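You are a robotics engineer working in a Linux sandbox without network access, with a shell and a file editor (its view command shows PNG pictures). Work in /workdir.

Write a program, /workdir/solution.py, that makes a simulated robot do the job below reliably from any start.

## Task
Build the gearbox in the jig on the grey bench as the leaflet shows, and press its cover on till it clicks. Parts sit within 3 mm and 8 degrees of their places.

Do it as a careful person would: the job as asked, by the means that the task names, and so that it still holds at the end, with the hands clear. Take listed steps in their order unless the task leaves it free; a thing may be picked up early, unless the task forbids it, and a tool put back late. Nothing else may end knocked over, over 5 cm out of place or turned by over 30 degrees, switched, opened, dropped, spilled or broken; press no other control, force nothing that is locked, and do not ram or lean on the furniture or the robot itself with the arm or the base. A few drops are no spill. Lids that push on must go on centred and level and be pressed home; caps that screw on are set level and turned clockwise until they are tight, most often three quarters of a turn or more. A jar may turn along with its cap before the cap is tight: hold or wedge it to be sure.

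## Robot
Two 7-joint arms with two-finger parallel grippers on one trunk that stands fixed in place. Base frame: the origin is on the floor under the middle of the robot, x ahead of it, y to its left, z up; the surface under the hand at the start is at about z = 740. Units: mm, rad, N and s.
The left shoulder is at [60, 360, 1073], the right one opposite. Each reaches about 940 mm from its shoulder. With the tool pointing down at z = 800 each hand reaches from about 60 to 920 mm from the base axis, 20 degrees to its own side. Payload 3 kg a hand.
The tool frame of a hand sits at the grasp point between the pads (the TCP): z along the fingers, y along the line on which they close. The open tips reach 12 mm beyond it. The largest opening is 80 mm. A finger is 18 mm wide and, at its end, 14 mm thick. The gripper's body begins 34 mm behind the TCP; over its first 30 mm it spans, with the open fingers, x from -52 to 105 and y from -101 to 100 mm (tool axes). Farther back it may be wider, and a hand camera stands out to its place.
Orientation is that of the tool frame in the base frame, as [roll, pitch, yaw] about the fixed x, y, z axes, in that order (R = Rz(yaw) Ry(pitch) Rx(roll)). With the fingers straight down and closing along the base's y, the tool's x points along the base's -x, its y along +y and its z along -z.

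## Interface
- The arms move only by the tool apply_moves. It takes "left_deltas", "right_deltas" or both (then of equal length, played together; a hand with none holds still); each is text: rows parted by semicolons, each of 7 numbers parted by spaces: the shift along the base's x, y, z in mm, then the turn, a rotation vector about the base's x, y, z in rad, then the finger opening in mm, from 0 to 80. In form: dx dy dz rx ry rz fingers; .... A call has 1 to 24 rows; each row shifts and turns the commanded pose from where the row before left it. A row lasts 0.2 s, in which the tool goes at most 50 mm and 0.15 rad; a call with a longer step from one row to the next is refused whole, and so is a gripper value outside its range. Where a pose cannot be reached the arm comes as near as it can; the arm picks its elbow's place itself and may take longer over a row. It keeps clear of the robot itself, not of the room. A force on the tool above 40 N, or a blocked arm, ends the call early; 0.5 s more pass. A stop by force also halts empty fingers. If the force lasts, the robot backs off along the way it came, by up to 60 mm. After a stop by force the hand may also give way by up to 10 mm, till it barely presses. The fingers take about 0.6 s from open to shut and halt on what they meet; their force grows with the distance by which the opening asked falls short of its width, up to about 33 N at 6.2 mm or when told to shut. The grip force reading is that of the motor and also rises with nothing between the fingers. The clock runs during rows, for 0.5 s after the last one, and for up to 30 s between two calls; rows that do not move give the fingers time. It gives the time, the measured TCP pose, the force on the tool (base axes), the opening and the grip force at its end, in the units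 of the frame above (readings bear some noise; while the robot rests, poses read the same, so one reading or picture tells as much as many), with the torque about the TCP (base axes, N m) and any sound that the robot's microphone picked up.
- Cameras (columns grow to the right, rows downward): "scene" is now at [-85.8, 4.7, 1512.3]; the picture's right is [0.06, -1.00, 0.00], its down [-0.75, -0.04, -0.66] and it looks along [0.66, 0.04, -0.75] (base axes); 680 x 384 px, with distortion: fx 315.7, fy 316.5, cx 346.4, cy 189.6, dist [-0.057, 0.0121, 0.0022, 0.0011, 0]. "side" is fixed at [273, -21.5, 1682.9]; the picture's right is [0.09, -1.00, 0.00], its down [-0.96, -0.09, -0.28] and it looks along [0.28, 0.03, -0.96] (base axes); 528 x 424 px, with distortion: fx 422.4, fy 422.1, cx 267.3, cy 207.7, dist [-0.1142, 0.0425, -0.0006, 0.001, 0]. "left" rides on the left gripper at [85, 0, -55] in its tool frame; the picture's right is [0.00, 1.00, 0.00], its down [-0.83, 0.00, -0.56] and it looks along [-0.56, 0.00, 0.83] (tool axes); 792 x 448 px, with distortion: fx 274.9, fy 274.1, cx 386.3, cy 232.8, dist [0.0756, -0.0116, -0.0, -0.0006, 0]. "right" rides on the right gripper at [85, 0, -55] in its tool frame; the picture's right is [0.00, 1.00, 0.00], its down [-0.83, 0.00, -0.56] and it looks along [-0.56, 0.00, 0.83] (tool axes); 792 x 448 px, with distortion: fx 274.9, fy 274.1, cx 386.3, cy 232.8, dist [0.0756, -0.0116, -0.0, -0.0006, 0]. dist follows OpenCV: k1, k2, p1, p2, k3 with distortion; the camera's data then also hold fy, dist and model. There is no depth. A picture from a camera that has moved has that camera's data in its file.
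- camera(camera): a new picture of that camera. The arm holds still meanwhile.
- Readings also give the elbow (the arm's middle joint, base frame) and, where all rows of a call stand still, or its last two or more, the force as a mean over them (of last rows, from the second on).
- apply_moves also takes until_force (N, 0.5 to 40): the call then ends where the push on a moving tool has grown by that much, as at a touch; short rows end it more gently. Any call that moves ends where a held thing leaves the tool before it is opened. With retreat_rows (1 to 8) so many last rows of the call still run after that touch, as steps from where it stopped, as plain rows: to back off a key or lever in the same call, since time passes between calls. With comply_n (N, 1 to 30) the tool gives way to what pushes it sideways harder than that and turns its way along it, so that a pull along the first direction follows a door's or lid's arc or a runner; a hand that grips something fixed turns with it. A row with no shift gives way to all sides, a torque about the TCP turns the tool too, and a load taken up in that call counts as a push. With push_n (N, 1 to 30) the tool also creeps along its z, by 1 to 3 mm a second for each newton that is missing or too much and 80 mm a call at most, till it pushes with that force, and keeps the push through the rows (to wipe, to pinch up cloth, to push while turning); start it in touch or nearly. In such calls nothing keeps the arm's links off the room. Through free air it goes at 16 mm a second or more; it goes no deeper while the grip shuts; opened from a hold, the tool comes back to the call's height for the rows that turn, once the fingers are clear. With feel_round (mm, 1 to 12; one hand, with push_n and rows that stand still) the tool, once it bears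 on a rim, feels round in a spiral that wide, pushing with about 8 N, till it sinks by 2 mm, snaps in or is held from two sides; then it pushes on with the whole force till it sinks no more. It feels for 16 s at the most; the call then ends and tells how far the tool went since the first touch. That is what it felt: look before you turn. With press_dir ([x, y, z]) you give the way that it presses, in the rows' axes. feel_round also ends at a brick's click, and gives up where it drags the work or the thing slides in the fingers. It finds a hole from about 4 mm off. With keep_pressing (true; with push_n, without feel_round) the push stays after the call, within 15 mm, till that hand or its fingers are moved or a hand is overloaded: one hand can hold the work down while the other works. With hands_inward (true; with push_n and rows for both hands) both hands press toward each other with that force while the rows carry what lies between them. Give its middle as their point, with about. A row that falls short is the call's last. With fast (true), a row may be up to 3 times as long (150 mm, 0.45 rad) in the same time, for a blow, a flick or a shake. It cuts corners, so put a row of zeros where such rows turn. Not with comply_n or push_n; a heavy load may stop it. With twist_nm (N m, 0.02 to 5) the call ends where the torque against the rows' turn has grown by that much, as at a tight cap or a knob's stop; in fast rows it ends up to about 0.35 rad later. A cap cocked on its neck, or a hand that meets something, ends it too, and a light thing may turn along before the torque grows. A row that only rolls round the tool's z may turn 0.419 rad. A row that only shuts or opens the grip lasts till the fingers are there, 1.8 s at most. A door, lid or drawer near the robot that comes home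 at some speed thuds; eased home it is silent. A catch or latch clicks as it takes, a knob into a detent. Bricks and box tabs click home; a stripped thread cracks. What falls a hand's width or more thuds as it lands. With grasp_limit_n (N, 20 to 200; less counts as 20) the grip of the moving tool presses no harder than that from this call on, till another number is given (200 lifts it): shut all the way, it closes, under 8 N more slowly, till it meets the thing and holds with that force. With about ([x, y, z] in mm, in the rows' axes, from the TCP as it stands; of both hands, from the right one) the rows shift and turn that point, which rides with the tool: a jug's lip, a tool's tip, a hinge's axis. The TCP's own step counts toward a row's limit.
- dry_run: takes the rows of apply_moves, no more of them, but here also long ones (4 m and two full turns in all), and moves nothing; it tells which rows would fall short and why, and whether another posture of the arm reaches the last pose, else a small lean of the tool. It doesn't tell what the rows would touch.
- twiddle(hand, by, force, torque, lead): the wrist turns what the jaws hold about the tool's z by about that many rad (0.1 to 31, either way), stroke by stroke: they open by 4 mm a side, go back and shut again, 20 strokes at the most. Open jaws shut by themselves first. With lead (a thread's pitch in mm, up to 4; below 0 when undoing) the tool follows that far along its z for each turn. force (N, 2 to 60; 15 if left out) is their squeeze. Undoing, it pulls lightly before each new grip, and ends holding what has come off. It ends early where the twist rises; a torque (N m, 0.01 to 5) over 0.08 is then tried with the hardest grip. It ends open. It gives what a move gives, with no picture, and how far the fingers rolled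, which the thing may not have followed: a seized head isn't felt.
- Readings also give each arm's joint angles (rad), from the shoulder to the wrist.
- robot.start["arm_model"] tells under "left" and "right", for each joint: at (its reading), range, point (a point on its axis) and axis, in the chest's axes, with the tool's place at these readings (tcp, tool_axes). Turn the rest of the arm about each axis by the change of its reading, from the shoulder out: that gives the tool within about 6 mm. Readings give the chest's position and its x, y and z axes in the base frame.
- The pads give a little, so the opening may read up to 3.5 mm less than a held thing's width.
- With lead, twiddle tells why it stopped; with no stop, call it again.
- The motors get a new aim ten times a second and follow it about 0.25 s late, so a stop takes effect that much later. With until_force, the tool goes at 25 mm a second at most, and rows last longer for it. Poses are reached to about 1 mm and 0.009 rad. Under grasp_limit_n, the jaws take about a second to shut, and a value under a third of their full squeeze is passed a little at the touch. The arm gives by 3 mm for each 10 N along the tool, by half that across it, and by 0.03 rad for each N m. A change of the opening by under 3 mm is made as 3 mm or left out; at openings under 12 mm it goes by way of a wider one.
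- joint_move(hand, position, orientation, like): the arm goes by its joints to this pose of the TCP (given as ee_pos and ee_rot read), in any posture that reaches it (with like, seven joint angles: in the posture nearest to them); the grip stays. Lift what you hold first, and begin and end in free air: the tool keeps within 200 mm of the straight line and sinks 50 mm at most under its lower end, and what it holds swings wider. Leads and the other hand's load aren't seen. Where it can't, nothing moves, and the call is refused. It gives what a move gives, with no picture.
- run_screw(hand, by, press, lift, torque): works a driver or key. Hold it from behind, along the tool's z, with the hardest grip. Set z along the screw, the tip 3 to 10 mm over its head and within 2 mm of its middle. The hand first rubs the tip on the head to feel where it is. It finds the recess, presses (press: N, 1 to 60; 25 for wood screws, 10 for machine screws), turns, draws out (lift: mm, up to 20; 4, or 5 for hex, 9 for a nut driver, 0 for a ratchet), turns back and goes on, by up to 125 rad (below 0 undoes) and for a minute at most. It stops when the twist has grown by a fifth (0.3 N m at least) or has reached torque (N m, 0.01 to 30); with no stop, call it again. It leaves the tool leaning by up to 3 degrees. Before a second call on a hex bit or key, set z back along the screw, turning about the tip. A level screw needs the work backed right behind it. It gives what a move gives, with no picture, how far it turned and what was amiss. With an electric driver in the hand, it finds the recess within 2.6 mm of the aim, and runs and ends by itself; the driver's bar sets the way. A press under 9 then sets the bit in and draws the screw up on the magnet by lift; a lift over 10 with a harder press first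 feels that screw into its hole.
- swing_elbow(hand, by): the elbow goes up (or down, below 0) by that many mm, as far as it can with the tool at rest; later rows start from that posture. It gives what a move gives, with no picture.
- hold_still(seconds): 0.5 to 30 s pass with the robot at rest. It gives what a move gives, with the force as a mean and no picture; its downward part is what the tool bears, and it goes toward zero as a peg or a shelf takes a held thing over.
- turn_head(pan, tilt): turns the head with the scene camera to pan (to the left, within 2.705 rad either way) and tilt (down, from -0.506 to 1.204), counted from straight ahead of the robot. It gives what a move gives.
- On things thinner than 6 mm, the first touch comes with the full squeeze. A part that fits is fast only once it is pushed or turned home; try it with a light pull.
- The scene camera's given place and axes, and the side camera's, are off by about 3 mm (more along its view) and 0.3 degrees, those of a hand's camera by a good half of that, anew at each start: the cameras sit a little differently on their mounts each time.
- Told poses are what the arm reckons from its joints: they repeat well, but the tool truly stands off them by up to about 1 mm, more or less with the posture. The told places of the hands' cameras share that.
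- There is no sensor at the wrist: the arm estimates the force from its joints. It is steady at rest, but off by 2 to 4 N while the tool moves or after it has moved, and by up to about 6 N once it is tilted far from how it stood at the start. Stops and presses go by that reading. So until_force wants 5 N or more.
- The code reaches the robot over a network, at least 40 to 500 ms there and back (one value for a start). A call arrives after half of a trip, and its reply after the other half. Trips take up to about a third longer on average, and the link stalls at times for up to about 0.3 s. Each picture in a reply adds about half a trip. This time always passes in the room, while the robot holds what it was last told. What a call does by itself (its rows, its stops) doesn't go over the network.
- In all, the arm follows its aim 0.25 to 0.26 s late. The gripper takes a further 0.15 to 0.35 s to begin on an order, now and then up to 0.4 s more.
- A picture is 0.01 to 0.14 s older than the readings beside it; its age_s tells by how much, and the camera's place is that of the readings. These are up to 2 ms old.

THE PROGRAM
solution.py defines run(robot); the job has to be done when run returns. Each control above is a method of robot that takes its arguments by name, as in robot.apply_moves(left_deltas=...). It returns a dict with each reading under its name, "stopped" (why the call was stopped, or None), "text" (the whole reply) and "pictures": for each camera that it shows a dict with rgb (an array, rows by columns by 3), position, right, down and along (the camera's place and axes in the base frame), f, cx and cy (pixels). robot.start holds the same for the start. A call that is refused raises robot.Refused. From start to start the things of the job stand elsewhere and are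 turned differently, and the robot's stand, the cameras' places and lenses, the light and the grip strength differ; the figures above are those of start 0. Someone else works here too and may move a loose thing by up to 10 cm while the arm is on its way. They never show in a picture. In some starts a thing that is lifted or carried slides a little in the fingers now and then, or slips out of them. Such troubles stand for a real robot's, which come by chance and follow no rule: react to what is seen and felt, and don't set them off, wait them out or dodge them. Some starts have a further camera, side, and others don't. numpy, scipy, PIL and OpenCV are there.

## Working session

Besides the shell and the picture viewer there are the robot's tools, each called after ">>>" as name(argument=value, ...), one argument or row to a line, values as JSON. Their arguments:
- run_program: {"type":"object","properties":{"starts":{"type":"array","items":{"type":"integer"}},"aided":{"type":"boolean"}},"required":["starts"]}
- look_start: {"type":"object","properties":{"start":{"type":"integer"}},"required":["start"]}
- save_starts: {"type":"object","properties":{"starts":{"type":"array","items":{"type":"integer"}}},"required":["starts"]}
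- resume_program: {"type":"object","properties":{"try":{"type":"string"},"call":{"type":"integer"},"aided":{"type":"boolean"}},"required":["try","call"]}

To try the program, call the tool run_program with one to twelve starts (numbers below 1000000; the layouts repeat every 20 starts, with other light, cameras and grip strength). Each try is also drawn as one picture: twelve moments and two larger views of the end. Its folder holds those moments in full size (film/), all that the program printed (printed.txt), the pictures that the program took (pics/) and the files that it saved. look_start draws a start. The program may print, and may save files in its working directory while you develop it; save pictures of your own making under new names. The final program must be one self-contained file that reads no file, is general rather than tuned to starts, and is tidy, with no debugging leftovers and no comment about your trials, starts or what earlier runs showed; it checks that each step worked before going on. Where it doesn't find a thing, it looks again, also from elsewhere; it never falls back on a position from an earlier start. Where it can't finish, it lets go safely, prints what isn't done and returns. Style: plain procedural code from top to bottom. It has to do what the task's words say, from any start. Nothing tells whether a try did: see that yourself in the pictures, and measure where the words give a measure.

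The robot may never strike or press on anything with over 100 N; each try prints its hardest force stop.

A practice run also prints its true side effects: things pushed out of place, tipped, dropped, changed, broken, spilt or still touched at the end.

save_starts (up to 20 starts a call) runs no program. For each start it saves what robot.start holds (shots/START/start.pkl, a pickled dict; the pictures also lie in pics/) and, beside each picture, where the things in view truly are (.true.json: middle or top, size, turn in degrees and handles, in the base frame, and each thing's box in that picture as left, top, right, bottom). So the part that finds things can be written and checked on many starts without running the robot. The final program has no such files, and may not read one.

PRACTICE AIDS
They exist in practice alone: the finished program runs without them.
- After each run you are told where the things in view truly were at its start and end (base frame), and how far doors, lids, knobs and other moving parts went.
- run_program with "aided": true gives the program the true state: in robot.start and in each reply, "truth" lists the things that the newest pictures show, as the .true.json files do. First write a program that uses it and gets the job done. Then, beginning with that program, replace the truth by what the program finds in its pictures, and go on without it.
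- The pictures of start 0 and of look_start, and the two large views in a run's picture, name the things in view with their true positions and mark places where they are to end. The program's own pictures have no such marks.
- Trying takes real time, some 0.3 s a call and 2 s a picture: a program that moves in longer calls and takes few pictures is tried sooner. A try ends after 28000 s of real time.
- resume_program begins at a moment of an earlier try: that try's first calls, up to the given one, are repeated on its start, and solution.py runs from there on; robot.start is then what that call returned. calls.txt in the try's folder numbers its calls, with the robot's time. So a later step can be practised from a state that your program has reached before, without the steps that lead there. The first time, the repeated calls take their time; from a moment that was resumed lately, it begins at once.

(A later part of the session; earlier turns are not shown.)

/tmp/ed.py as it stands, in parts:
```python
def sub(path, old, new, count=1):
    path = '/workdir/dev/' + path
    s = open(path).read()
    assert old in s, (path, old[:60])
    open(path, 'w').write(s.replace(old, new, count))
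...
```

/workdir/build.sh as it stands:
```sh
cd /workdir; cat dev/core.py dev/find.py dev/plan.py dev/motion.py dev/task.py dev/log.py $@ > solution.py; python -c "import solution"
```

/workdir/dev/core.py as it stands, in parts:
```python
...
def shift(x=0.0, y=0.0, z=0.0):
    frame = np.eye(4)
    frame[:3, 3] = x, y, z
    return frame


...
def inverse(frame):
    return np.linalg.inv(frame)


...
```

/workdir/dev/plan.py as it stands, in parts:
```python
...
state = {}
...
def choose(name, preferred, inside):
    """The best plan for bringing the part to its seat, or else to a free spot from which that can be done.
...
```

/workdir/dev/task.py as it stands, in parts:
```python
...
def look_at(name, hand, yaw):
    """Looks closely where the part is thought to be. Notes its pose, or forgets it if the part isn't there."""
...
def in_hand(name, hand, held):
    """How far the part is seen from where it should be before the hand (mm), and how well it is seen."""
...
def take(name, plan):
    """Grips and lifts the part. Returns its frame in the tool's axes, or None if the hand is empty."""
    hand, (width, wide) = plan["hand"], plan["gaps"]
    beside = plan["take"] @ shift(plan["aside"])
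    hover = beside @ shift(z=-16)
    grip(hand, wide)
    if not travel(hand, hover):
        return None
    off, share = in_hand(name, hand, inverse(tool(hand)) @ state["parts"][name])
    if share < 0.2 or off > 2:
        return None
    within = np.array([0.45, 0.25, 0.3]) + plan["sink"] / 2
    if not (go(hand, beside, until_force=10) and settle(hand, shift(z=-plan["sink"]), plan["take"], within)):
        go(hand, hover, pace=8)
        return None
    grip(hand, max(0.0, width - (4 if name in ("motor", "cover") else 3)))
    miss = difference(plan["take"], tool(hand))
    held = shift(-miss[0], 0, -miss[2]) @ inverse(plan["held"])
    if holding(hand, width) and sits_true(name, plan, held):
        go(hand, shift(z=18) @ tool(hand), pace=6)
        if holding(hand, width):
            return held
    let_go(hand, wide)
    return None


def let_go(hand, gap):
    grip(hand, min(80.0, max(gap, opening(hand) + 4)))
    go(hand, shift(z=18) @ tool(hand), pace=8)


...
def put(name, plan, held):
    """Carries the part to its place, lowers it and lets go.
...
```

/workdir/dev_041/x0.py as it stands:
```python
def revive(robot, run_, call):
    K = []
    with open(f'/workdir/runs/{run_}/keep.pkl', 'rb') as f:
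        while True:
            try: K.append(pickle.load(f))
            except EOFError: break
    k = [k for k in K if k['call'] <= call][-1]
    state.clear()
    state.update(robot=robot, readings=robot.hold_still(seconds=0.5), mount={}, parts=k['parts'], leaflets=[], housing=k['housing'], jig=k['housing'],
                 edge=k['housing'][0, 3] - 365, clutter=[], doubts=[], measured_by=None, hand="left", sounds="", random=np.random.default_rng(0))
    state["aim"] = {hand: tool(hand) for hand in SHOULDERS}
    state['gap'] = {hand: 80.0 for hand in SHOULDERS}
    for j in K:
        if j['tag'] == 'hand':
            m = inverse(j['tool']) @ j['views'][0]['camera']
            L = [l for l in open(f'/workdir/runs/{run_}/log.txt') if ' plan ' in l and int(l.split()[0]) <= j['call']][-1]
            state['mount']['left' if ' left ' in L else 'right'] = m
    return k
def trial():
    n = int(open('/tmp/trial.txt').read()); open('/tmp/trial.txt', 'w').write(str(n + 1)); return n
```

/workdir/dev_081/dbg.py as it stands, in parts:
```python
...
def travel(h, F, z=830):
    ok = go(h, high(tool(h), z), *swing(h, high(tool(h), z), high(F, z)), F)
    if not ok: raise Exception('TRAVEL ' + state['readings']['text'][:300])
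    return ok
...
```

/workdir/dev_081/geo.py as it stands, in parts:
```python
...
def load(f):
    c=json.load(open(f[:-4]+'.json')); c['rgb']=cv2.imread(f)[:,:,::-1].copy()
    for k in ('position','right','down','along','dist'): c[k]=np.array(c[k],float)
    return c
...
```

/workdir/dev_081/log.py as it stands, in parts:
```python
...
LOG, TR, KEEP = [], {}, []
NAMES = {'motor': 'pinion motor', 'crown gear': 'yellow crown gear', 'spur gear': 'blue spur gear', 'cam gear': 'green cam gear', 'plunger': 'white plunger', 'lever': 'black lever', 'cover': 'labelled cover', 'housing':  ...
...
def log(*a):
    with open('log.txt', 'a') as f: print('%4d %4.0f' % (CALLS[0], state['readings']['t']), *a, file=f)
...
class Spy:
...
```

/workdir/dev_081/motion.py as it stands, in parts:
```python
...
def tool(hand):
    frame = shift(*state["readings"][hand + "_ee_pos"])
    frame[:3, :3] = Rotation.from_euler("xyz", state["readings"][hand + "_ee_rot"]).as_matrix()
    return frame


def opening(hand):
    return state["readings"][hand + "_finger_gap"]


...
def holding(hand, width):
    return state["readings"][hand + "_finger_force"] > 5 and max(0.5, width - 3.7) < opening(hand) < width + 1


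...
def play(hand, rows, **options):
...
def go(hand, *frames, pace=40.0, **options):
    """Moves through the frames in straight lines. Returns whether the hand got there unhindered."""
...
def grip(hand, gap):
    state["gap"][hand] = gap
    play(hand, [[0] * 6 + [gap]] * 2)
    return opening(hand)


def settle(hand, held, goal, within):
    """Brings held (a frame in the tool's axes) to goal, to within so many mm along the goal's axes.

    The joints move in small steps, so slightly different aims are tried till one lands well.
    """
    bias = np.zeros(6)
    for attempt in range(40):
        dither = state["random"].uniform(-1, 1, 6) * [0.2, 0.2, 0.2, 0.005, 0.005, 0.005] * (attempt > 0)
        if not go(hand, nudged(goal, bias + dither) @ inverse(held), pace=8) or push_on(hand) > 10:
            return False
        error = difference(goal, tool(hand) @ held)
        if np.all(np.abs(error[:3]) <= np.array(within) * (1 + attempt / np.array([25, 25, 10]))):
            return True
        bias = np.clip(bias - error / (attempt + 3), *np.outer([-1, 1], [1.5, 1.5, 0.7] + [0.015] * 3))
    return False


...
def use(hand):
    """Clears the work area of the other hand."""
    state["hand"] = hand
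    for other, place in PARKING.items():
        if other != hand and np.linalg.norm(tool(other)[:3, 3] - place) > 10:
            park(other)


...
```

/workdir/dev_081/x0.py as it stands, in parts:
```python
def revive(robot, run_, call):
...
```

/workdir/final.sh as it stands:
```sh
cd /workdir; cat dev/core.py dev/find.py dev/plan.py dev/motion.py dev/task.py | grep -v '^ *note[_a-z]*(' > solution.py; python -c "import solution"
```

View /tmp/a.png

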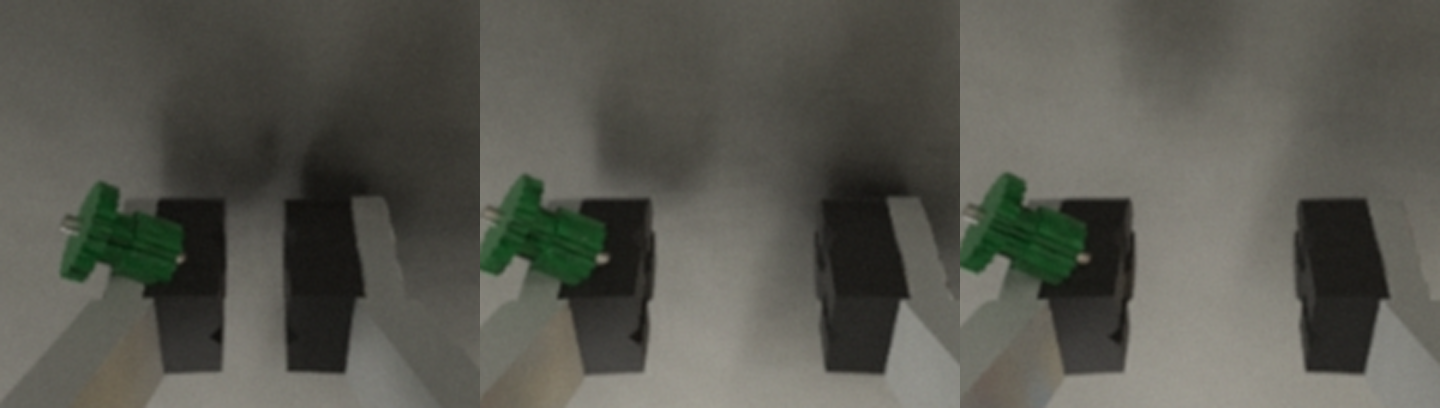

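```bash
cd /workdir; cat /tmp/s.py; python3 /tmp/s.py 070 076 081 088 089 | cut -c1-330
```

```text
import re,glob,sys,collections
N=collections.Counter(); S=collections.defaultdict(list); M=collections.defaultdict(list)
for f in sorted(sum((glob.glob(f'/workdir/runs/{a}*/log.txt') for a in sys.argv[1:]),[])):
    run=f.split('/')[-2]; run=run[1:3]+'_'+run.split('start')[1]; key=None; hands=0
    for l in open(f):
        m=re.search(r'plan (.*?) (left|right) (seat|RELAY) c\S+ \((\S+),',l)
        if m: key=(m.group(1),m.group(4)); hands=0
        if '   hand' in l:
            hands+=1
            if hands==1: N[key]+=1
        if 'left the tool' in l: S[key].append(run+':'+l.split()[0])
        if '.. take' in l: M[key].append(run+':'+l.split()[0])
for k in sorted(N): print(k,N[k],'slips',S[k],'None',M[k])
('cam gear', '11.7') 60 slips ['70_97:428', '81_128:273', '81_131:229'] None ['70_99:344']
('cam gear', '12.2') 72 slips ['70_102:284', '70_103:253', '70_98:276', '70_98:344', '70_99:415', '81_130:295', '89_151:301', '89_151:363'] None ['76_108:255', '76_112:267', '76_115:234', '76_119:445', '81_130:297', '88_136:269', '88_136:338', '88_137:391', '88_141:314', '89_145:227', '89_147:259']
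('cover', '24') 65 slips [] None ['70_102:574', '81_120:447', '81_124:542', '81_128:612', '88_136:811']
('cover', '72.1') 19 slips [] None []
('crown gear', '1.5') 2 slips [] None ['70_104:467', '88_137:200']
('crown gear', '13.8') 22 slips ['88_137:164', '88_143:107'] None []
('crown gear', '2.2') 78 slips ['70_102:125', '70_99:207'] None ['70_104:198', '70_104:304', '70_104:326', '70_104:408', '70_104:546', '70_104:581', '70_99:239', '76_109:169', '76_109:197', '76_111:133', '76_111:153', '76_117:154', '76_119:144', '88_134:114']
('lever', '13') 4 slips [] None []
('lever', '28.6') 11 slips ['76_110:411', '81_130:447'] None ['81_130:417', '88_136:610']
('lever', '6.4') 62 slips ['70_107:356', '76_116:405', '88_134:409', '88_136:515'] None []
('motor', '20') 80 slips ['70_97:66', '70_97:102', '70_97:174', '88_142:69', '89_146:62', '89_146:175'] None ['76_109:57', '76_114:56', '88_142:71']
('motor', '31') 3 slips [] None []
('plunger', '30') 3 slips ['89_175:360'] None ['89_175:316']
('plunger', '7.5') 56 slips ['81_128:439', '81_131:320', '89_175:292'] None ['88_132:289', '89_175:294']
('spur gear', '1.5') 1 slips [] None ['89_149:199']
('spur gear', '2.3') 65 slips ['70_100:180', '70_102:169', '76_119:328', '81_124:227', '81_128:167', '88_140:205'] None ['70_102:171', '76_119:269', '76_119:330']
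('spur gear', '9.8') 1 slips [] None []
```

```bash
cd /workdir; cat > dev/x.py <<'E'
def squeeze(hand, gap):
    gaps = np.arange(gap, state["gap"][hand] - 3, 3.05)[::-1]
    state["gap"][hand] = gap
    play(hand, [[0] * 6 + [g] for g in [*gaps, gap]])
def run(robot):
    k = revive(Spy(robot), '089_start145', 214)
    hand = 'left'; name = 'cam gear'; state['parts'][name] = k['frame']; rng = np.random.default_rng(5)
    for n in range(48):
        if name not in state['parts'] or not look_at(name, hand, -90):
            log('LOST'); return
        plan = choose(name, hand, False)
        if not plan or not plan['seats'] or plan['hand'] != hand:
            if not plan: return
            hand = plan['hand']; use(hand); plan['slack'] = 1; held = take(name, plan)
            if held is not None and not plan['seats']: put(name, plan, held)
            elif held is not None:
                go(hand, shift(z=1) @ plan['take']); let_go(hand, 24.5)
            continue
        for j in range(1):
            err = rng.normal(0, [0.3, 0.6, 0.3])
            T = plan['take'] @ shift(*err)
            grip(hand, plan['gaps'][1]); travel(hand, T @ shift(z=-16)); go(hand, T, until_force=10)
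            settle(hand, np.eye(4), T, (0.45, 0.25, 0.3))
            (squeeze if n % 2 else grip)(hand, 9.2)
            ok = holding(hand, 12.2)
            off = in_hand(name, hand, inverse(plan['held']))[0] if ok else -1
            log('TRIAL', 'steps' if n % 2 else 'once', ok, opening(hand), state['readings'][hand + '_finger_force'], 'off %.1f' % off, err, TR[NAMES[name]]['tilt'])
            if ok: go(hand, shift(z=2) @ tool(hand), pace=6)
            let_go(hand, 24.5)
E
sh build.sh dev/x0.py dev/x.py
```

```text
(no output)
```

>>> resume_program(
  try="089_start145",
  call=214,
  aided=true,
)

```text
start 145: the program ran to its end; ended at 1983 s after 1028 calls; force stops 0; side effects: none; picture: runs/092_start145/film.png
truly, at the start (base frame, mm): pinion motor middle [494.0, 156.0, 748.0], turned 74.0 degrees; yellow crown gear middle [521.0, -63.0, 745.0], turned -56.0 degrees; blue spur gear middle [575.0, 197.0, 760.0], turned -90.0 degrees; green cam gear middle [575.0, 113.0, 760.0], turned -90.0 degrees; white plunger middle [575.0, -160.0, 757.0], turned 90.0 degrees; black lever middle [575.0, 44.0, 746.0], turned -133.0 degrees; labelled cover middle [631.0, -186.0, 744.0], turned -94.0 degrees; pond disc middle [600.0, -405.0, 754.0], turned -90.0 degrees; orange fish middle [730.0, -360.0, 759.0], turned -140.0 degrees; orange fish middle [730.0, -404.0, 759.0], turned -90.0 degrees; orange fish middle [730.0, -448.0, 759.0], turned -40.0 degrees; purple fish middle [730.0, -492.0, 759.0], turned -115.0 degrees; gearbox leaflet middle [839.0, -17.0, 873.0], turned -94.0 degrees; open housing middle [615.0, -20.0, 754.0], turned -90.0 degrees; purple fish middle [730.0, -536.0, 759.0], turned -65.0 degrees; purple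 fish middle [730.0, -580.0, 759.0], turned -15.0 degrees
truly, at the end (base frame, mm): pinion motor middle [615.0, 17.0, 757.0], turned -91.0 degrees; yellow crown gear middle [615.0, -2.0, 758.0], turned -91.0 degrees; blue spur gear middle [616.0, -10.0, 758.0], turned -91.0 degrees; green cam gear middle [502.0, -25.0, 744.0], turned -100.0 degrees; white plunger middle [575.0, -160.0, 757.0], turned 90.0 degrees; black lever middle [575.0, 44.0, 746.0], turned -133.0 degrees; labelled cover middle [631.0, -186.0, 744.0], turned -94.0 degrees; open housing middle [615.0, -20.0, 754.0], turned -90.0 degrees; gearbox leaflet middle [839.0, -17.0, 873.0], turned -94.0 degrees; game tub middle [615.0, -620.0, 755.0], turned -90.0 degrees; game motor middle [566.0, -781.0, 748.0], turned -4.0 degrees; pond disc middle [600.0, -405.0, 754.0], turned -90.0 degrees; orange fish middle [730.0, -360.0, 759.0], turned -140.0 degrees; purple fish middle [730.0, -580.0, 759.0], turned -15.0 degrees; orange fish middle [730.0, -404.0, 759.0], turned -90.0 degrees; purple fish middle [730.0, -536.0, 759.0], turned -65.0 degrees
```

```bash
cd /workdir; grep -E "TRIAL|LOST" runs/092_start145/log.txt | sort -k4,4 -s; tail -3 runs/092_start145/log.txt
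```

```text
  27  372 TRIAL once True 11.6 11.5 off 0.9 [-0.2 -0.8 -0.1] 20
  76  448 TRIAL once True 11.6 12.8 off 0.3 [-0.2 -0.5  0.2] 17
 121  520 TRIAL once False 13.6 24.6 off -1.0 [-0.3  1.   0.1] 18
 185  614 TRIAL once True 11.6 10.8 off 0.8 [-0.2 -0.3 -0.2] 18
 229  685 TRIAL once True 11.6 11.9 off 0.8 [ 0.1  0.5 -0.5] 19
 280  764 TRIAL once True 11.4 16.6 off 0.8 [-0.4  0.  -0. ] 19
 328  841 TRIAL once True 11.6 13.7 off 0.3 [-0.3 -0.8  0.1] 16
 362  899 TRIAL once True 11.4 18.5 off 0.6 [-0.6  0.2 -0.3] 18
 405  968 TRIAL once True 11.6 15.3 off 0.3 [-0.1 -0.2  0.3] 15
 451 1041 TRIAL once True 11.7 10.4 off 0.3 [-0.1 -0.5  0.4] 20
 495 1111 TRIAL once True 11.6 16.8 off 0.6 [ 0.3  0.5 -0.2] 18
 537 1180 TRIAL once True 11.7 10.5 off 0.2 [ 0.1 -0.   0.2] 16
 572 1240 TRIAL once False 18.7 36.8 off -1.0 [ 0.  -0.5  0.3] 18
 610 1302 TRIAL once True 11.4 15.9 off 0.8 [ 0.3 -0.2 -0.3] 19
 651 1370 TRIAL once True 11.6 11.5 off 0.1 [-0.4  0.4 -0.4] 18
 690 1435 TRIAL once True 11.6 11.9 off 0.2 [-0.   0.8 -0.2] 19
 727 1497 TRIAL once True 11.6 12.5 off 0.2 [-0.1  0.2 -0.1] 18
 764 1559 TRIAL once False 13.8 25.2 off -1.0 [ 0.  -0.2  0. ] 16
 800 1619 TRIAL once True 11.6 16.9 off 0.3 [ 0.5  0.2 -0.3] 15
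 840 1683 TRIAL once True 11.7 11.4 off 0.2 [-0.2 -0.6  0. ] 13
 880 1747 TRIAL once True 11.4 16.4 off 0.2 [ 0.6 -0.7  0.1] 16
 922 1813 TRIAL once True 11.6 10.8 off 0.6 [-0.   0.3 -0.2] 17
 958 1871 TRIAL once True 11.6 16.9 off 1.0 [0.3 0.3 0.1] 20
1003 1942 TRIAL once True 11.6 12.8 off 0.6 [ 0.2 -0.6 -0.1] 20
  53  412 TRIAL steps True 11.6 13.1 off 0.5 [0.1 0.7 0. ] 14
  97  481 TRIAL steps True 11.6 13.4 off 0.2 [ 0.5  0.2 -0.4] 19
 162  577 TRIAL steps True 11.6 13.9 off 1.1 [-0.5 -0.1 -0.3] 18
 206  649 TRIAL steps True 11.6 12.8 off 0.1 [ 0.2 -0.  -0.2] 18
 253  723 TRIAL steps True 11.6 14.1 off 0.2 [-0.1 -0.6 -0.1] 19
 307  807 TRIAL steps True 11.4 16.2 off 0.6 [-0.1 -0.6 -0.1] 18
 344  870 TRIAL steps False 15.0 1.5 off -1.0 [-0.3  0.7  0.2] 18
 387  938 TRIAL steps True 11.6 13.0 off 0.5 [ 0.   0.  -0.6] 19
 431 1007 TRIAL steps True 11.7 10.8 off 0.1 [-0.4  0.4 -0.3] 19
 477 1081 TRIAL steps True 11.6 13.4 off 0.2 [0.2 1.5 0.2] 16
 512 1141 TRIAL steps True 11.6 11.9 off 0.2 [-0.   0.8 -0.1] 19
 555 1210 TRIAL steps True 11.6 12.2 off 0.1 [-0.1 -0.1  0.1] 16
 590 1270 TRIAL steps True 11.6 13.4 off 0.8 [-0.4 -0.7 -0.4] 19
 630 1336 TRIAL steps True 11.6 12.6 off 0.6 [-0.3  0.3 -0.3] 19
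 668 1399 TRIAL steps True 11.6 14.2 off 0.2 [-0.1 -0.  -0.1] 19
 710 1468 TRIAL steps True 11.6 14.0 off 0.7 [-0.4 -1.1 -0.1] 16
 746 1528 TRIAL steps True 11.6 12.4 off 0.6 [-0.1 -0.4 -0.2] 9
 780 1586 TRIAL steps True 11.6 12.1 off 0.2 [ 0.6  0.3 -0.5] 19
 821 1652 TRIAL steps True 11.6 12.9 off 0.1 [ 0.3  0.  -0.2] 15
 861 1717 TRIAL steps True 11.6 12.2 off 0.1 [ 0.3 -0.2  0.1] 15
 898 1777 TRIAL steps True 11.6 14.2 off 0.2 [-0.1 -0.6 -0.3] 18
 939 1841 TRIAL steps True 11.6 13.5 off 0.2 [0.  0.4 0.1] 15
 981 1908 TRIAL steps True 11.4 15.7 off 0.2 [0.5 0.4 0. ] 16
1025 1978 TRIAL steps True 11.6 12.2 off 0.3 [0.2 0.4 0.5] 16
1014 1958 look cam gear left ['0.66', '0.61'] at [500.5 -26.  744.5] moved [ 0.3 -1.5 -0.5 -0.1  0.  -0.2] T[ 0.5  1.  -0.5] y-100 t18 H [614.5 -20.4 760.5]
1025 1978    hand [-0.1  0.3 -0.4] [-0. -0. -0.] 0.27 gap 11.6 T[0.9 1.1 0. ] y-99 t16 
1025 1978 TRIAL steps True 11.6 12.2 off 0.3 [0.2 0.4 0.5] 16
```

```bash
cd /tmp; cat > /tmp/p.py <<'E'
from ed import *
sub('/workdir/dev/motion.py','''def settle(hand, held, goal, within):''','''def close_on(hand, width, squeeze):
    """Grips a part. Fingers that have far to go close in small steps, so that they don't flick it away."""
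    shut, wide = max(0.0, width - squeeze), state["gap"][hand]
    if wide > width + 7:
        play(hand, [[0] * 6 + [gap] for gap in np.arange(shut, wide - 3, 3.05)[::-1]])
    grip(hand, shut)


def settle(hand, held, goal, within):''')
sub('/workdir/dev/task.py','''    grip(hand, max(0.0, width - (4 if name in ("motor", "cover") else 3)))
''','''    close_on(hand, width, 4 if name in ("motor", "cover") else 3)
''')
E
cat /tmp/ed.py; python3 /tmp/p.py; cd /workdir; sh final.sh; wc -l solution.py; awk 'length>120' solution.py | wc -l; grep -n -i -E "note|debug|truth|open\(|pickle|start [0-9]" solution.py; python3 -m pyflakes solution.py 2>&1 | head; rm -rf dev_093; cp -r dev dev_093; cp solution.py final_093.py
```

```text
def sub(path, old, new, count=1):
    path = '/workdir/dev/' + path
    s = open(path).read()
    assert old in s, (path, old[:60])
    open(path, 'w').write(s.replace(old, new, count))
def between(path, start, end, new):
    path = '/workdir/dev/' + path
    s = open(path).read()
    i = s.index(start); j = s.index(end, i)
    open(path, 'w').write(s[:i] + new + s[j:])
1579 solution.py
0
1225:    """Notes where this hand sees the open housing. The parts in it keep their places in it."""
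1248:    """Looks closely where the part is thought to be. Notes its pose, or forgets it if the part isn't there."""
python3.13: No module named pyflakes
Traceback (most recent call last):
  File "/tmp/p.py", line 2, in <module>
    sub('/workdir/dev/motion.py','''def settle(hand, held, goal, within):''','''def close_on(hand, width, squeeze):
    ~~~^^^^^^^^^^^^^^^^^^^^^^^^^^^^^^^^^^^^^^^^^^^^^^^^^^^^^^^^^^^^^^^^^^^^^^^^^^^^^^^^^^^^^^^^^^^^^^^^^^^^^^^^^^^^
        """Grips a part. Fingers that have far to go close in small steps, so that they don't flick it away."""
        ^^^^^^^^^^^^^^^^^^^^^^^^^^^^^^^^^^^^^^^^^^^^^^^^^^^^^^^^^^^^^^^^^^^^^^^^^^^^^^^^^^^^^^^^^^^^^^^^^^^^^^^
    ...<5 lines>...
    
    
    def settle(hand, held, goal, within):''')
    ^^^^^^^^^^^^^^^^^^^^^^^^^^^^^^^^^^^^^^^^^
  File "/tmp/ed.py", line 3, in sub
    s = open(path).read()
        ~~~~^^^^^^
FileNotFoundError: [Errno 2] No such file or directory: '/workdir/dev//workdir/dev/motion.py'
```

```bash
cd /tmp; sed -i "s#/workdir/dev/##" /tmp/p.py; python3 /tmp/p.py; cd /workdir; sh final.sh; wc -l solution.py; awk 'length>120' solution.py | wc -l; grep -n "close_on" solution.py; rm -rf dev_093; cp -r dev dev_093; cp solution.py final_093.py; python3 - <<'E'
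import ast,re
s=open('/workdir/solution.py').read(); t=ast.parse(s)
names=[n.name for n in t.body if isinstance(n,ast.FunctionDef)]+[x.id for n in t.body if isinstance(n,ast.Assign) for x in n.targets if isinstance(x,ast.Name)]
print('unused:',[n for n in names if len(re.findall(r'\b'+n+r'\b',s))<2])
E
```

```text
1587 solution.py
0
1009:def close_on(hand, width, squeeze):
1360:    close_on(hand, width, 4 if name in ("motor", "cover") else 3)
unused: ['run']
```

>>> run_program(
  starts=[176,177,178,179,180,181,182,183,184,185,186,187],
)

```text
start 176: the program ran to its end; ended at 727 s after 527 calls; force stops 0; side effects: none; picture: runs/093_start176/film.png
truly, at the start (base frame, mm): pinion motor middle [596.0, 63.0, 748.0], turned -36.0 degrees; yellow crown gear middle [761.0, 215.0, 745.0], turned 145.0 degrees; blue spur gear middle [675.0, 197.0, 760.0], turned -90.0 degrees; green cam gear middle [675.0, 113.0, 760.0], turned -90.0 degrees; white plunger middle [675.0, -160.0, 757.0], turned 90.0 degrees; black lever middle [792.0, 82.0, 747.0], turned -133.0 degrees; labelled cover middle [777.0, -62.0, 744.0], turned -91.0 degrees; open housing middle [715.0, -20.0, 754.0], turned -90.0 degrees; pond disc middle [700.0, -405.0, 754.0], turned -90.0 degrees; orange fish middle [830.0, -360.0, 759.0], turned -140.0 degrees
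truly, at the end (base frame, mm): pinion motor middle [715.0, 19.0, 757.0], turned -90.0 degrees; yellow crown gear middle [715.0, -2.0, 758.0], turned -90.0 degrees; blue spur gear middle [715.0, -10.0, 758.0], turned -90.0 degrees; green cam gear middle [715.0, -19.0, 758.0], turned -89.0 degrees; white plunger middle [715.0, -56.0, 754.0], turned 90.0 degrees; black lever middle [721.0, -37.0, 757.0], turned -90.0 degrees; labelled cover middle [715.0, -19.0, 764.0], turned -90.0 degrees; game motor middle [666.0, -781.0, 748.0], turned -4.0 degrees; game tub middle [715.0, -620.0, 755.0], turned -90.0 degrees
The gearbox is built and its cover has clicked.

start 177: the program ran to its end; ended at 698 s after 409 calls; force stops 0; side effects: none; picture: runs/093_start177/film.png
truly, at the start (base frame, mm): pinion motor middle [460.0, -89.0, 748.0], turned 70.0 degrees; yellow crown gear middle [686.0, -49.0, 745.0], turned 88.0 degrees; blue spur gear middle [575.0, 97.0, 760.0], turned -90.0 degrees; green cam gear middle [575.0, 13.0, 760.0], turned -90.0 degrees; white plunger middle [575.0, -260.0, 757.0], turned 90.0 degrees; black lever middle [484.0, -227.0, 747.0], turned 48.0 degrees; labelled cover middle [724.0, -291.0, 744.0], turned -102.0 degrees; pond disc middle [600.0, -505.0, 754.0], turned -90.0 degrees; open housing middle [615.0, -120.0, 754.0], turned -90.0 degrees; orange fish middle [730.0, -460.0, 759.0], turned -140.0 degrees; orange fish middle [730.0, -504.0, 759.0], turned -90.0 degrees; orange fish middle [730.0, -548.0, 759.0], turned -40.0 degrees
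truly, at the end (base frame, mm): pinion motor middle [615.0, -82.0, 757.0], turned -90.0 degrees; yellow crown gear middle [615.0, -101.0, 758.0], turned -90.0 degrees; blue spur gear middle [612.0, -110.0, 756.0], turned -19.0 degrees; green cam gear middle [575.0, 13.0, 760.0], turned -90.0 degrees; white plunger middle [575.0, -260.0, 757.0], turned 90.0 degrees; black lever middle [484.0, -227.0, 747.0], turned 48.0 degrees; labelled cover middle [724.0, -291.0, 744.0], turned -102.0 degrees; pond disc middle [600.0, -505.0, 754.0], turned -90.0 degrees; game tub middle [615.0, -719.0, 755.0], turned -90.0 degrees; game motor middle [566.0, -881.0, 748.0], turned -4.0 degrees; purple fish middle [730.0, -592.0, 759.0], turned -115.0 degrees; purple fish middle [730.0, -636.0, 759.0], turned -65.0 degrees; orange fish middle [730.0, -548.0, 759.0], turned -40.0 degrees; purple fish middle [730.0, -680.0, 759.0], turned -15.0 degrees
Not finished: the spur gear is not in its place.

start 178: the program ran to its end; ended at 711 s after 501 calls; force stops 0; side effects: none; picture: runs/093_start178/film.png
truly, at the start (base frame, mm): pinion motor middle [737.0, 244.0, 748.0], turned -75.0 degrees; yellow crown gear middle [780.0, 38.0, 745.0], turned -33.0 degrees; blue spur gear middle [625.0, 197.0, 760.0], turned -90.0 degrees; green cam gear middle [625.0, 113.0, 760.0], turned -90.0 degrees; white plunger middle [625.0, -160.0, 757.0], turned 90.0 degrees; black lever middle [605.0, -54.0, 747.0], turned 104.0 degrees; labelled cover middle [792.0, -155.0, 744.0], turned -95.0 degrees; pond disc middle [650.0, -405.0, 754.0], turned -90.0 degrees; open housing middle [665.0, -20.0, 754.0], turned -90.0 degrees; gearbox leaflet middle [931.0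, 81.0, 873.0], turned -90.0 degrees; orange fish middle [780.0, -360.0, 759.0], turned -140.0 degrees; orange fish middle [780.0, -404.0, 759.0], turned -90.0 degrees; orange fish middle [780.0, -448.0, 759.0], turned -40.0 degrees; purple fish middle [780.0, -492.0, 759.0], turned -115.0 degrees; purple fish middle [780.0, -536.0, 759.0], turned -65.0 degrees
truly, at the end (base frame, mm): pinion motor middle [665.0, 18.0, 757.0], turned -90.0 degrees; yellow crown gear middle [665.0, -2.0, 758.0], turned -90.0 degrees; blue spur gear middle [665.0, -10.0, 758.0], turned -90.0 degrees; green cam gear middle [666.0, -18.0, 758.0], turned -90.0 degrees; white plunger middle [665.0, -54.0, 754.0], turned 90.0 degrees; black lever middle [671.0, -36.0, 757.0], turned -90.0 degrees; labelled cover middle [665.0, -19.0, 764.0], turned -90.0 degrees; game motor middle [616.0, -781.0, 748.0], turned -4.0 degrees; game tub middle [665.0, -619.0, 755.0], turned -90.0 degrees; pond disc middle [650.0, -405.0, 754.0], turned -90.0 degrees
The gearbox is built and its cover has clicked.

start 179: the program ran to its end; ended at 680 s after 580 calls; force stops 0; side effects: none; picture: runs/093_start179/film.png
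truly, at the start (base frame, mm): pinion motor middle [693.0, 35.0, 748.0], turned -69.0 degrees; yellow crown gear middle [541.0, 104.0, 745.0], turned 150.0 degrees; blue spur gear middle [575.0, 197.0, 760.0], turned -90.0 degrees; green cam gear middle [575.0, 113.0, 760.0], turned -90.0 degrees; white plunger middle [575.0, -160.0, 757.0], turned 90.0 degrees; black lever middle [484.0, -190.0, 747.0], turned 29.0 degrees; labelled cover middle [695.0, -186.0, 750.0], turned -94.0 degrees; pond disc middle [600.0, -405.0, 754.0], turned -90.0 degrees; orange fish middle [730.0, -360.0, 759.0], turned -140.0 degrees; orange fish middle [730.0, -404.0, 759.0], turned -90.0 degrees; orange fish middle [730.0, -448.0, 759.0], turned -40.0 degrees; purple fish middle [730.0, -492.0, 759.0], turned -115.0 degrees; open housing middle [615.0, -20.0, 754.0], turned -90.0 degrees; gearbox leaflet middle [843.0, 50.0, 873.0], turned -94.0 degrees; purple fish middle [730.0, -536.0, 759.0], turned -65.0 degrees; purple fish middle [730.0, -580.0, 759.0], turned -15.0 degrees
truly, at the end (base frame, mm): pinion motor middle [616.0, 18.0, 757.0], turned -91.0 degrees; yellow crown gear middle [615.0, -2.0, 758.0], turned -90.0 degrees; blue spur gear middle [615.0, -11.0, 758.0], turned -90.0 degrees; green cam gear middle [615.0, -19.0, 758.0], turned -89.0 degrees; white plunger middle [616.0, -55.0, 754.0], turned 91.0 degrees; black lever middle [621.0, -37.0, 757.0], turned -89.0 degrees; labelled cover middle [615.0, -19.0, 764.0], turned -90.0 degrees; game tub middle [615.0, -620.0, 755.0], turned -90.0 degrees; game motor middle [566.0, -781.0, 748.0], turned -4.0 degrees; pond disc middle [600.0, -405.0, 754.0], turned -90.0 degrees; purple fish middle [730.0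, -580.0, 759.0], turned -15.0 degrees; purple fish middle [730.0, -536.0, 759.0], turned -65.0 degrees
The gearbox is built and its cover has clicked.

start 180: the program ran to its end; ended at 599 s after 481 calls; force stops 0; side effects: none; picture: runs/093_start180/film.png
truly, at the start (base frame, mm): pinion motor middle [470.0, 147.0, 748.0], turned 16.0 degrees; yellow crown gear middle [730.0, 86.0, 745.0], turned -7.0 degrees; blue spur gear middle [575.0, 197.0, 760.0], turned -90.0 degrees; green cam gear middle [575.0, 113.0, 760.0], turned -90.0 degrees; white plunger middle [575.0, -160.0, 757.0], turned 90.0 degrees; black lever middle [560.0, -256.0, 747.0], turned 8.0 degrees; labelled cover middle [715.0, -112.0, 744.0], turned -69.0 degrees; orange fish middle [730.0, -360.0, 759.0], turned -140.0 degrees; orange fish middle [730.0, -404.0, 759.0], turned -90.0 degrees; pond disc middle [600.0, -405.0, 754.0], turned -90.0 degrees; orange fish middle [730.0, -448.0, 759.0], turned -40.0 degrees; purple fish middle [730.0, -492.0, 759.0], turned -115.0 degrees; purple fish middle [730.0, -536.0, 759.0], turned -65.0 degrees; open housing middle [615.0, -20.0, 754.0], turned -90.0 degrees; purple fish middle [730.0, -580.0, 759.0], turned -15.0 degrees; game tub middle [615.0, -619.0, 755.0], turned -90.0 degrees
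truly, at the end (base frame, mm): pinion motor middle [615.0, 18.0, 757.0], turned -89.0 degrees; green cam gear middle [615.0, -19.0, 758.0], turned -90.0 degrees; white plunger middle [615.0, -55.0, 754.0], turned 92.0 degrees; black lever middle [620.0, -37.0, 757.0], turned -89.0 degrees; labelled cover middle [615.0, -19.0, 764.0], turned -90.0 degrees; game tub middle [615.0, -619.0, 755.0], turned -90.0 degrees; game motor middle [566.0, -781.0, 748.0], turned -4.0 degrees; pond disc middle [600.0, -405.0, 754.0], turned -90.0 degrees; purple fish middle [730.0, -580.0, 759.0], turned -15.0 degrees; purple fish middle [730.0, -536.0, 759.0], turned -65.0 degrees
The gearbox is built and its cover has clicked.

start 181: the program ran to its end; ended at 737 s after 521 calls; force stops 0; side effects: none; picture: runs/093_start181/film.png
truly, at the start (base frame, mm): pinion motor middle [695.0, 93.0, 748.0], turned -93.0 degrees; yellow crown gear middle [758.0, 156.0, 745.0], turned -52.0 degrees; blue spur gear middle [625.0, 197.0, 760.0], turned -90.0 degrees; green cam gear middle [625.0, 113.0, 760.0], turned -90.0 degrees; white plunger middle [625.0, -160.0, 757.0], turned 90.0 degrees; black lever middle [648.0, -272.0, 747.0], turned 60.0 degrees; labelled cover middle [725.0, -185.0, 754.0], turned -90.0 degrees; open housing middle [665.0, -20.0, 754.0], turned -90.0 degrees; pond disc middle [650.0, -405.0, 754.0], turned -90.0 degrees
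truly, at the end (base frame, mm): pinion motor middle [666.0, 18.0, 757.0], turned -90.0 degrees; yellow crown gear middle [665.0, -2.0, 758.0], turned -90.0 degrees; blue spur gear middle [665.0, -10.0, 758.0], turned -90.0 degrees; green cam gear middle [665.0, -19.0, 758.0], turned -90.0 degrees; white plunger middle [665.0, -57.0, 754.0], turned 90.0 degrees; black lever middle [671.0, -37.0, 757.0], turned -90.0 degrees; labelled cover middle [665.0, -19.0, 764.0], turned -90.0 degrees; game motor middle [616.0, -781.0, 748.0], turned -4.0 degrees; game tub middle [665.0, -619.0, 755.0], turned -90.0 degrees; pond disc middle [650.0, -405.0, 754.0], turned -90.0 degrees
The gearbox is built and its cover has clicked.

start 182: the program ran to its end; ended at 783 s after 515 calls; force stops 0; side effects: none; picture: runs/093_start182/film.png
truly, at the start (base frame, mm): pinion motor middle [585.0, 301.0, 748.0], turned 87.0 degrees; yellow crown gear middle [727.0, 33.0, 745.0], turned -119.0 degrees; blue spur gear middle [625.0, 247.0, 760.0], turned -90.0 degrees; green cam gear middle [625.0, 163.0, 760.0], turned -90.0 degrees; white plunger middle [625.0, -110.0, 757.0], turned 90.0 degrees; black lever middle [524.0, -109.0, 747.0], turned -74.0 degrees; labelled cover middle [682.0, -182.0, 744.0], turned -82.0 degrees; pond disc middle [650.0, -355.0, 754.0], turned -90.0 degrees; open housing middle [665.0, 30.0, 754.0], turned -90.0 degrees; orange fish middle [780.0, -310.0, 759.0], turned -140.0 degrees; orange fish middle [780.0, -354.0, 759.0], turned -90.0 degrees; orange fish middle [780.0, -398.0, 759.0], turned -40.0 degrees; gearbox leaflet middle [925.0, -48.0, 873.0], turned -101.0 degrees; purple fish middle [780.0,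 -442.0, 759.0], turned -115.0 degrees
truly, at the end (base frame, mm): pinion motor middle [664.0, 68.0, 757.0], turned -90.0 degrees; yellow crown gear middle [665.0, 48.0, 758.0], turned -90.0 degrees; green cam gear middle [665.0, 31.0, 758.0], turned -90.0 degrees; white plunger middle [665.0, -6.0, 754.0], turned 90.0 degrees; black lever middle [671.0, 13.0, 757.0], turned -90.0 degrees; labelled cover middle [665.0, 31.0, 764.0], turned -90.0 degrees; game motor middle [616.0, -731.0, 748.0], turned -4.0 degrees; game tub middle [665.0, -569.0, 755.0], turned -90.0 degrees
The gearbox is built and its cover has clicked.

start 183: the program ran to its end; ended at 820 s after 625 calls; force stops 1, the hardest at 40 N; side effects: none; picture: runs/093_start183/film.png
truly, at the start (base frame, mm): pinion motor middle [569.0, -111.0, 748.0], turned -70.0 degrees; yellow crown gear middle [655.0, -194.0, 745.0], turned 126.0 degrees; blue spur gear middle [675.0, 97.0, 760.0], turned -90.0 degrees; green cam gear middle [675.0, 13.0, 760.0], turned -90.0 degrees; white plunger middle [675.0, -260.0, 757.0], turned 90.0 degrees; black lever middle [700.0, -257.0, 748.0], turned -128.0 degrees; labelled cover middle [775.0, -324.0, 754.0], turned -92.0 degrees; pond disc middle [700.0, -505.0, 754.0], turned -90.0 degrees; open housing middle [715.0, -120.0, 754.0], turned -90.0 degrees; orange fish middle [830.0, -460.0, 759.0], turned -140.0 degrees; orange fish middle [830.0, -504.0, 759.0], turned -90.0 degrees
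truly, at the end (base frame, mm): pinion motor middle [716.0, -82.0, 757.0], turned -91.0 degrees; yellow crown gear middle [715.0, -102.0, 758.0], turned -89.0 degrees; blue spur gear middle [716.0, -111.0, 758.0], turned -90.0 degrees; green cam gear middle [716.0, -118.0, 758.0], turned 89.0 degrees; white plunger middle [714.0, -155.0, 754.0], turned 90.0 degrees; black lever middle [721.0, -137.0, 757.0], turned -89.0 degrees; labelled cover middle [716.0, -119.0, 764.0], turned -90.0 degrees; pond disc middle [700.0, -505.0, 754.0], turned -90.0 degrees
The gearbox is built and its cover has clicked.

start 184: the program ran to its end; ended at 695 s after 538 calls; force stops 0; side effects: none; picture: runs/093_start184/film.png
truly, at the start (base frame, mm): pinion motor middle [583.0, 64.0, 748.0], turned 60.0 degrees; yellow crown gear middle [549.0, -114.0, 745.0], turned 71.0 degrees; blue spur gear middle [625.0, 247.0, 760.0], turned -90.0 degrees; green cam gear middle [625.0, 163.0, 760.0], turned -90.0 degrees; white plunger middle [625.0, -110.0, 757.0], turned 90.0 degrees; black lever middle [684.0, -160.0, 747.0], turned 144.0 degrees; labelled cover middle [745.0, -130.0, 750.0], turned -91.0 degrees; pond disc middle [650.0, -355.0, 754.0], turned -90.0 degrees; orange fish middle [780.0, -310.0, 759.0], turned -140.0 degrees; orange fish middle [780.0, -354.0, 759.0], turned -90.0 degrees; open housing middle [665.0, 30.0, 754.0], turned -90.0 degrees; orange fish middle [780.0, -398.0, 759.0], turned -40.0 degrees; purple fish middle [780.0, -442.0, 759.0], turned -115.0 degrees
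truly, at the end (base frame, mm): pinion motor middle [665.0, 68.0, 757.0], turned -91.0 degrees; yellow crown gear middle [665.0, 49.0, 758.0], turned -90.0 degrees; green cam gear middle [665.0, 31.0, 758.0], turned -90.0 degrees; white plunger middle [666.0, -4.0, 754.0], turned 90.0 degrees; black lever middle [671.0, 13.0, 757.0], turned -89.0 degrees; labelled cover middle [666.0, 31.0, 764.0], turned -90.0 degrees; game motor middle [616.0, -731.0, 748.0], turned -4.0 degrees; game tub middle [665.0, -569.0, 755.0], turned -90.0 degrees
The gearbox is built and its cover has clicked.

start 185: the program ran to its end; ended at 1347 s after 891 calls; force stops 0; side effects: none; picture: runs/093_start185/film.png
truly, at the start (base frame, mm): pinion motor middle [494.0, 156.0, 748.0], turned 74.0 degrees; yellow crown gear middle [521.0, -62.0, 745.0], turned -56.0 degrees; blue spur gear middle [575.0, 197.0, 760.0], turned -90.0 degrees; green cam gear middle [575.0, 113.0, 760.0], turned -90.0 degrees; white plunger middle [575.0, -160.0, 757.0], turned 90.0 degrees; black lever middle [575.0, 44.0, 746.0], turned -133.0 degrees; labelled cover middle [631.0, -185.0, 744.0], turned -94.0 degrees; open housing middle [615.0, -20.0, 754.0], turned -90.0 degrees; pond disc middle [600.0, -405.0, 754.0], turned -90.0 degrees; orange fish middle [730.0, -360.0, 759.0], turned -140.0 degrees; orange fish middle [730.0, -404.0, 759.0], turned -90.0 degrees; gearbox leaflet middle [839.0, -17.0, 873.0], turned -94.0 degrees; orange fish middle [730.0, -448.0, 759.0], turned -40.0 degrees; purple fish middle [730.0, -492.0, 759.0], turned -115.0 degrees
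truly, at the end (base frame, mm): pinion motor middle [616.0, 19.0, 757.0], turned -90.0 degrees; yellow crown gear middle [616.0, -2.0, 758.0], turned -89.0 degrees; blue spur gear middle [616.0, -11.0, 758.0], turned -90.0 degrees; green cam gear middle [616.0, -19.0, 758.0], turned -89.0 degrees; white plunger middle [616.0, -56.0, 754.0], turned 90.0 degrees; black lever middle [621.0, -36.0, 757.0], turned -90.0 degrees; labelled cover middle [615.0, -19.0, 764.0], turned -90.0 degrees; game tub middle [615.0, -619.0, 755.0], turned -90.0 degrees; game motor middle [566.0, -781.0, 748.0], turned -4.0 degrees; pond disc middle [600.0, -405.0, 754.0], turned -90.0 degrees; purple fish middle [730.0, -580.0, 759.0], turned -15.0 degrees; purple fish middle [730.0, -536.0, 759.0], turned -65.0 degrees
The gearbox is built and its cover has clicked.

start 186: the program ran to its end; ended at 1291 s after 859 calls; force stops 1, the hardest at 40 N; side effects: none; picture: runs/093_start186/film.png
truly, at the start (base frame, mm): pinion motor middle [504.0, 156.0, 748.0], turned 102.0 degrees; yellow crown gear middle [735.0, 118.0, 745.0], turned 48.0 degrees; blue spur gear middle [575.0, 197.0, 760.0], turned -90.0 degrees; green cam gear middle [575.0, 113.0, 760.0], turned -90.0 degrees; white plunger middle [575.0, -160.0, 757.0], turned 90.0 degrees; black lever middle [664.0, -26.0, 743.0], turned -146.0 degrees; labelled cover middle [739.0, -158.0, 744.0], turned -88.0 degrees; pond disc middle [600.0, -405.0, 754.0], turned -90.0 degrees; orange fish middle [730.0, -360.0, 759.0], turned -140.0 degrees; orange fish middle [730.0, -404.0, 759.0], turned -90.0 degrees; orange fish middle [730.0, -448.0, 759.0], turned -40.0 degrees; purple fish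 middle [730.0, -492.0, 759.0], turned -115.0 degrees; open housing middle [615.0, -20.0, 754.0], turned -90.0 degrees; purple fish middle [730.0, -536.0, 759.0], turned -65.0 degrees; purple fish middle [730.0, -580.0, 759.0], turned -15.0 degrees; game tub middle [615.0, -620.0, 755.0], turned -90.0 degrees
truly, at the end (base frame, mm): pinion motor middle [615.0, 17.0, 757.0], turned -90.0 degrees; yellow crown gear middle [616.0, -3.0, 758.0], turned -90.0 degrees; blue spur gear middle [616.0, -11.0, 758.0], turned -89.0 degrees; green cam gear middle [616.0, -20.0, 758.0], turned -90.0 degrees; white plunger middle [615.0, -55.0, 754.0], turned 92.0 degrees; black lever middle [621.0, -38.0, 757.0], turned -90.0 degrees; labelled cover middle [615.0, -20.0, 764.0], turned -90.0 degrees; game tub middle [615.0, -620.0, 755.0], turned -90.0 degrees; game motor middle [566.0, -781.0, 748.0], turned -4.0 degrees; pond disc middle [600.0, -405.0, 754.0], turned -90.0 degrees; purple fish middle [730.0, -580.0, 759.0], turned -15.0 degrees; purple fish middle [730.0, -536.0, 759.0], turned -65.0 degrees
The gearbox is built and its cover has clicked.

start 187: the program ran to its end; ended at 820 s after 614 calls; force stops 0; side effects: none; picture: runs/093_start187/film.png
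truly, at the start (base frame, mm): pinion motor middle [540.0, 194.0, 748.0], turned 160.0 degrees; yellow crown gear middle [727.0, 16.0, 745.0], turned 161.0 degrees; blue spur gear middle [575.0, 97.0, 760.0], turned -90.0 degrees; green cam gear middle [575.0, 13.0, 760.0], turned -90.0 degrees; white plunger middle [575.0, -260.0, 757.0], turned 90.0 degrees; black lever middle [682.0, -77.0, 747.0], turned -20.0 degrees; labelled cover middle [628.0, -328.0, 744.0], turned -96.0 degrees; open housing middle [615.0, -120.0, 754.0], turned -90.0 degrees; orange fish middle [730.0, -460.0, 759.0], turned -140.0 degrees; pond disc middle [600.0, -505.0, 754.0], turned -90.0 degrees; gearbox leaflet middle [892.0, -193.0, 873.0], turned -95.0 degrees; orange fish middle [730.0, -504.0, 759.0], turned -90.0 degrees; orange fish middle [730.0, -548.0, 759.0], turned -40.0 degrees
truly, at the end (base frame, mm): pinion motor middle [615.0, -83.0, 757.0], turned -91.0 degrees; yellow crown gear middle [615.0, -102.0, 758.0], turned -91.0 degrees; blue spur gear middle [615.0, -110.0, 758.0], turned -90.0 degrees; green cam gear middle [615.0, -119.0, 758.0], turned 90.0 degrees; white plunger middle [615.0, -155.0, 754.0], turned 90.0 degrees; black lever middle [620.0, -137.0, 757.0], turned -90.0 degrees; labelled cover middle [615.0, -120.0, 764.0], turned -90.0 degrees; pond disc middle [600.0, -505.0, 754.0], turned -90.0 degrees; game tub middle [615.0, -719.0, 755.0], turned -90.0 degrees; game motor middle [566.0, -881.0, 748.0], turned -4.0 degrees; purple fish middle [730.0, -592.0, 759.0], turned -115.0 degrees; purple fish middle [730.0, -636.0, 759.0], turned -65.0 degrees; orange fish middle [730.0, -548.0, 759.0], turned -40.0 degrees; purple fish middle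 [730.0, -680.0, 759.0], turned -15.0 degrees
The gearbox is built and its cover has clicked.
```

```bash
cd /workdir; ls runs/093_start177; cat runs/093_start177/printed.txt; grep -v "apply_moves$" runs/093_start177/calls.txt | grep -v -E "camera$|dry_run$" | head; for s in 183 186; do grep -v -E "apply_moves$|camera$|dry_run$" runs/093_start$s/calls.txt | head; done; ls runs/093_start177/pics | grep png | tr '\n' ' '
```

```text
calls.txt
film
film.png
pics
printed.txt
solution.py
Not finished: the spur gear is not in its place.
15 24.7 s turn_head
336 588.4 s joint_move
371 639.5 s joint_move
395 676.8 s joint_move
409 698.1 s joint_move
15 21.2 s turn_head
15 21.8 s turn_head
859 1290.9 s joint_move
000_left.png 000_right.png 000_scene.png 000_side.png 006_left.png 008_left.png 014_right.png 016_right.png 020_scene.png 022_left.png 024_left.png 027_left.png 029_left.png 032_left.png 036_right.png 038_right.png 040_right.png 043_right.png 045_right.png 050_right.png 053_right.png 055_right.png 061_right.png 073_right.png 087_right.png 090_right.png 092_right.png 094_right.png 097_right.png 099_right.png 104_left.png 106_left.png 108_left.png 111_left.png 113_left.png 117_right.png 119_right.png 121_right.png 123_right.png 126_right.png 128_right.png 131_right.png 133_right.png 139_right.png 141_right.png 143_right.png 149_right.png 154_right.png 166_right.png 168_right.png 170_right.png 176_right.png 190_right.png 193_right.png 204_right.png 206_right.png 209_right.png 213_right.png 216_right.png 218_right.png 223_right.png 227_right.png 240_right.png 242_right.png 245_right.png 247_right.png 249_right.png 251_right.png 256_right.png 263_right.png 266_right.png 287_right.png 289_right.png 292_right.png 296_right.png 298_right.png 300_right.png 302_right.png 304_right.png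 306_right.png 312_right.png 320_right.png 323_right.png 343_right.png 345_right.png 347_right.png 353_right.png 369_right.png 371_right.png 373_right.png 379_left.png 381_left.png 384_left.png 386_left.png 388_left.png 391_right.png 393_right.png 395_right.png 397_right.png 399_right.png 402_left.png 404_left.png 407_left.png 409_left.png 411_left.png 416_right.png 418_right.png 420_right.png 422_right.png 424_right.png 427_left.png 430_left.png 432_left.png 434_left.png 436_left.png 441_right.png 443_right.png 445_right.png 447_right.png 449_right.png 
```

```bash
cd /workdir; cat > /tmp/v.py <<'E'
import sys,json,cv2,numpy as np,glob
run=sys.argv[1]; P=np.array(eval(sys.argv[2]),float); ims=[]
for n in sys.argv[3].split(','):
    f=glob.glob(f'/workdir/runs/{run}/pics/{int(n):03d}_*.png')[0]; c=json.load(open(f[:-3]+'json')); im=cv2.imread(f)
    d=P-c['position']; x,y,z=d@np.array(c['right']),d@np.array(c['down']),d@np.array(c['along']); x/=z;y/=z
    r=x*x+y*y; k=1+c['dist'][0]*r+c['dist'][1]*r*r; u,v=c['cx']+c['f']*x*k,c['cy']+c['f']*y*k
    e=float(sys.argv[4]) if len(sys.argv)>4 else 22
    s=125/(c['f']*e/z); M=np.array([[s,0,125-s*u],[0,s,125-s*v]])
    t=cv2.warpAffine(im,M,(250,250),flags=cv2.INTER_CUBIC); cv2.putText(t,n,(3,14),0,.5,(0,255,255),1); ims.append(t)
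while len(ims)%6: ims.append(ims[0]*0)
cv2.imwrite('/tmp/a.png',np.vstack([np.hstack(ims[i:i+6]) for i in range(0,len(ims),6)]))
E
python3 /tmp/v.py 093_start177 "(615,-111,759)" 209,227,242,245,251,256,263,266,287,289,292,302,304,306,312,320,323,343,345,347,353,369,371,373
```

```text
(no output)
```

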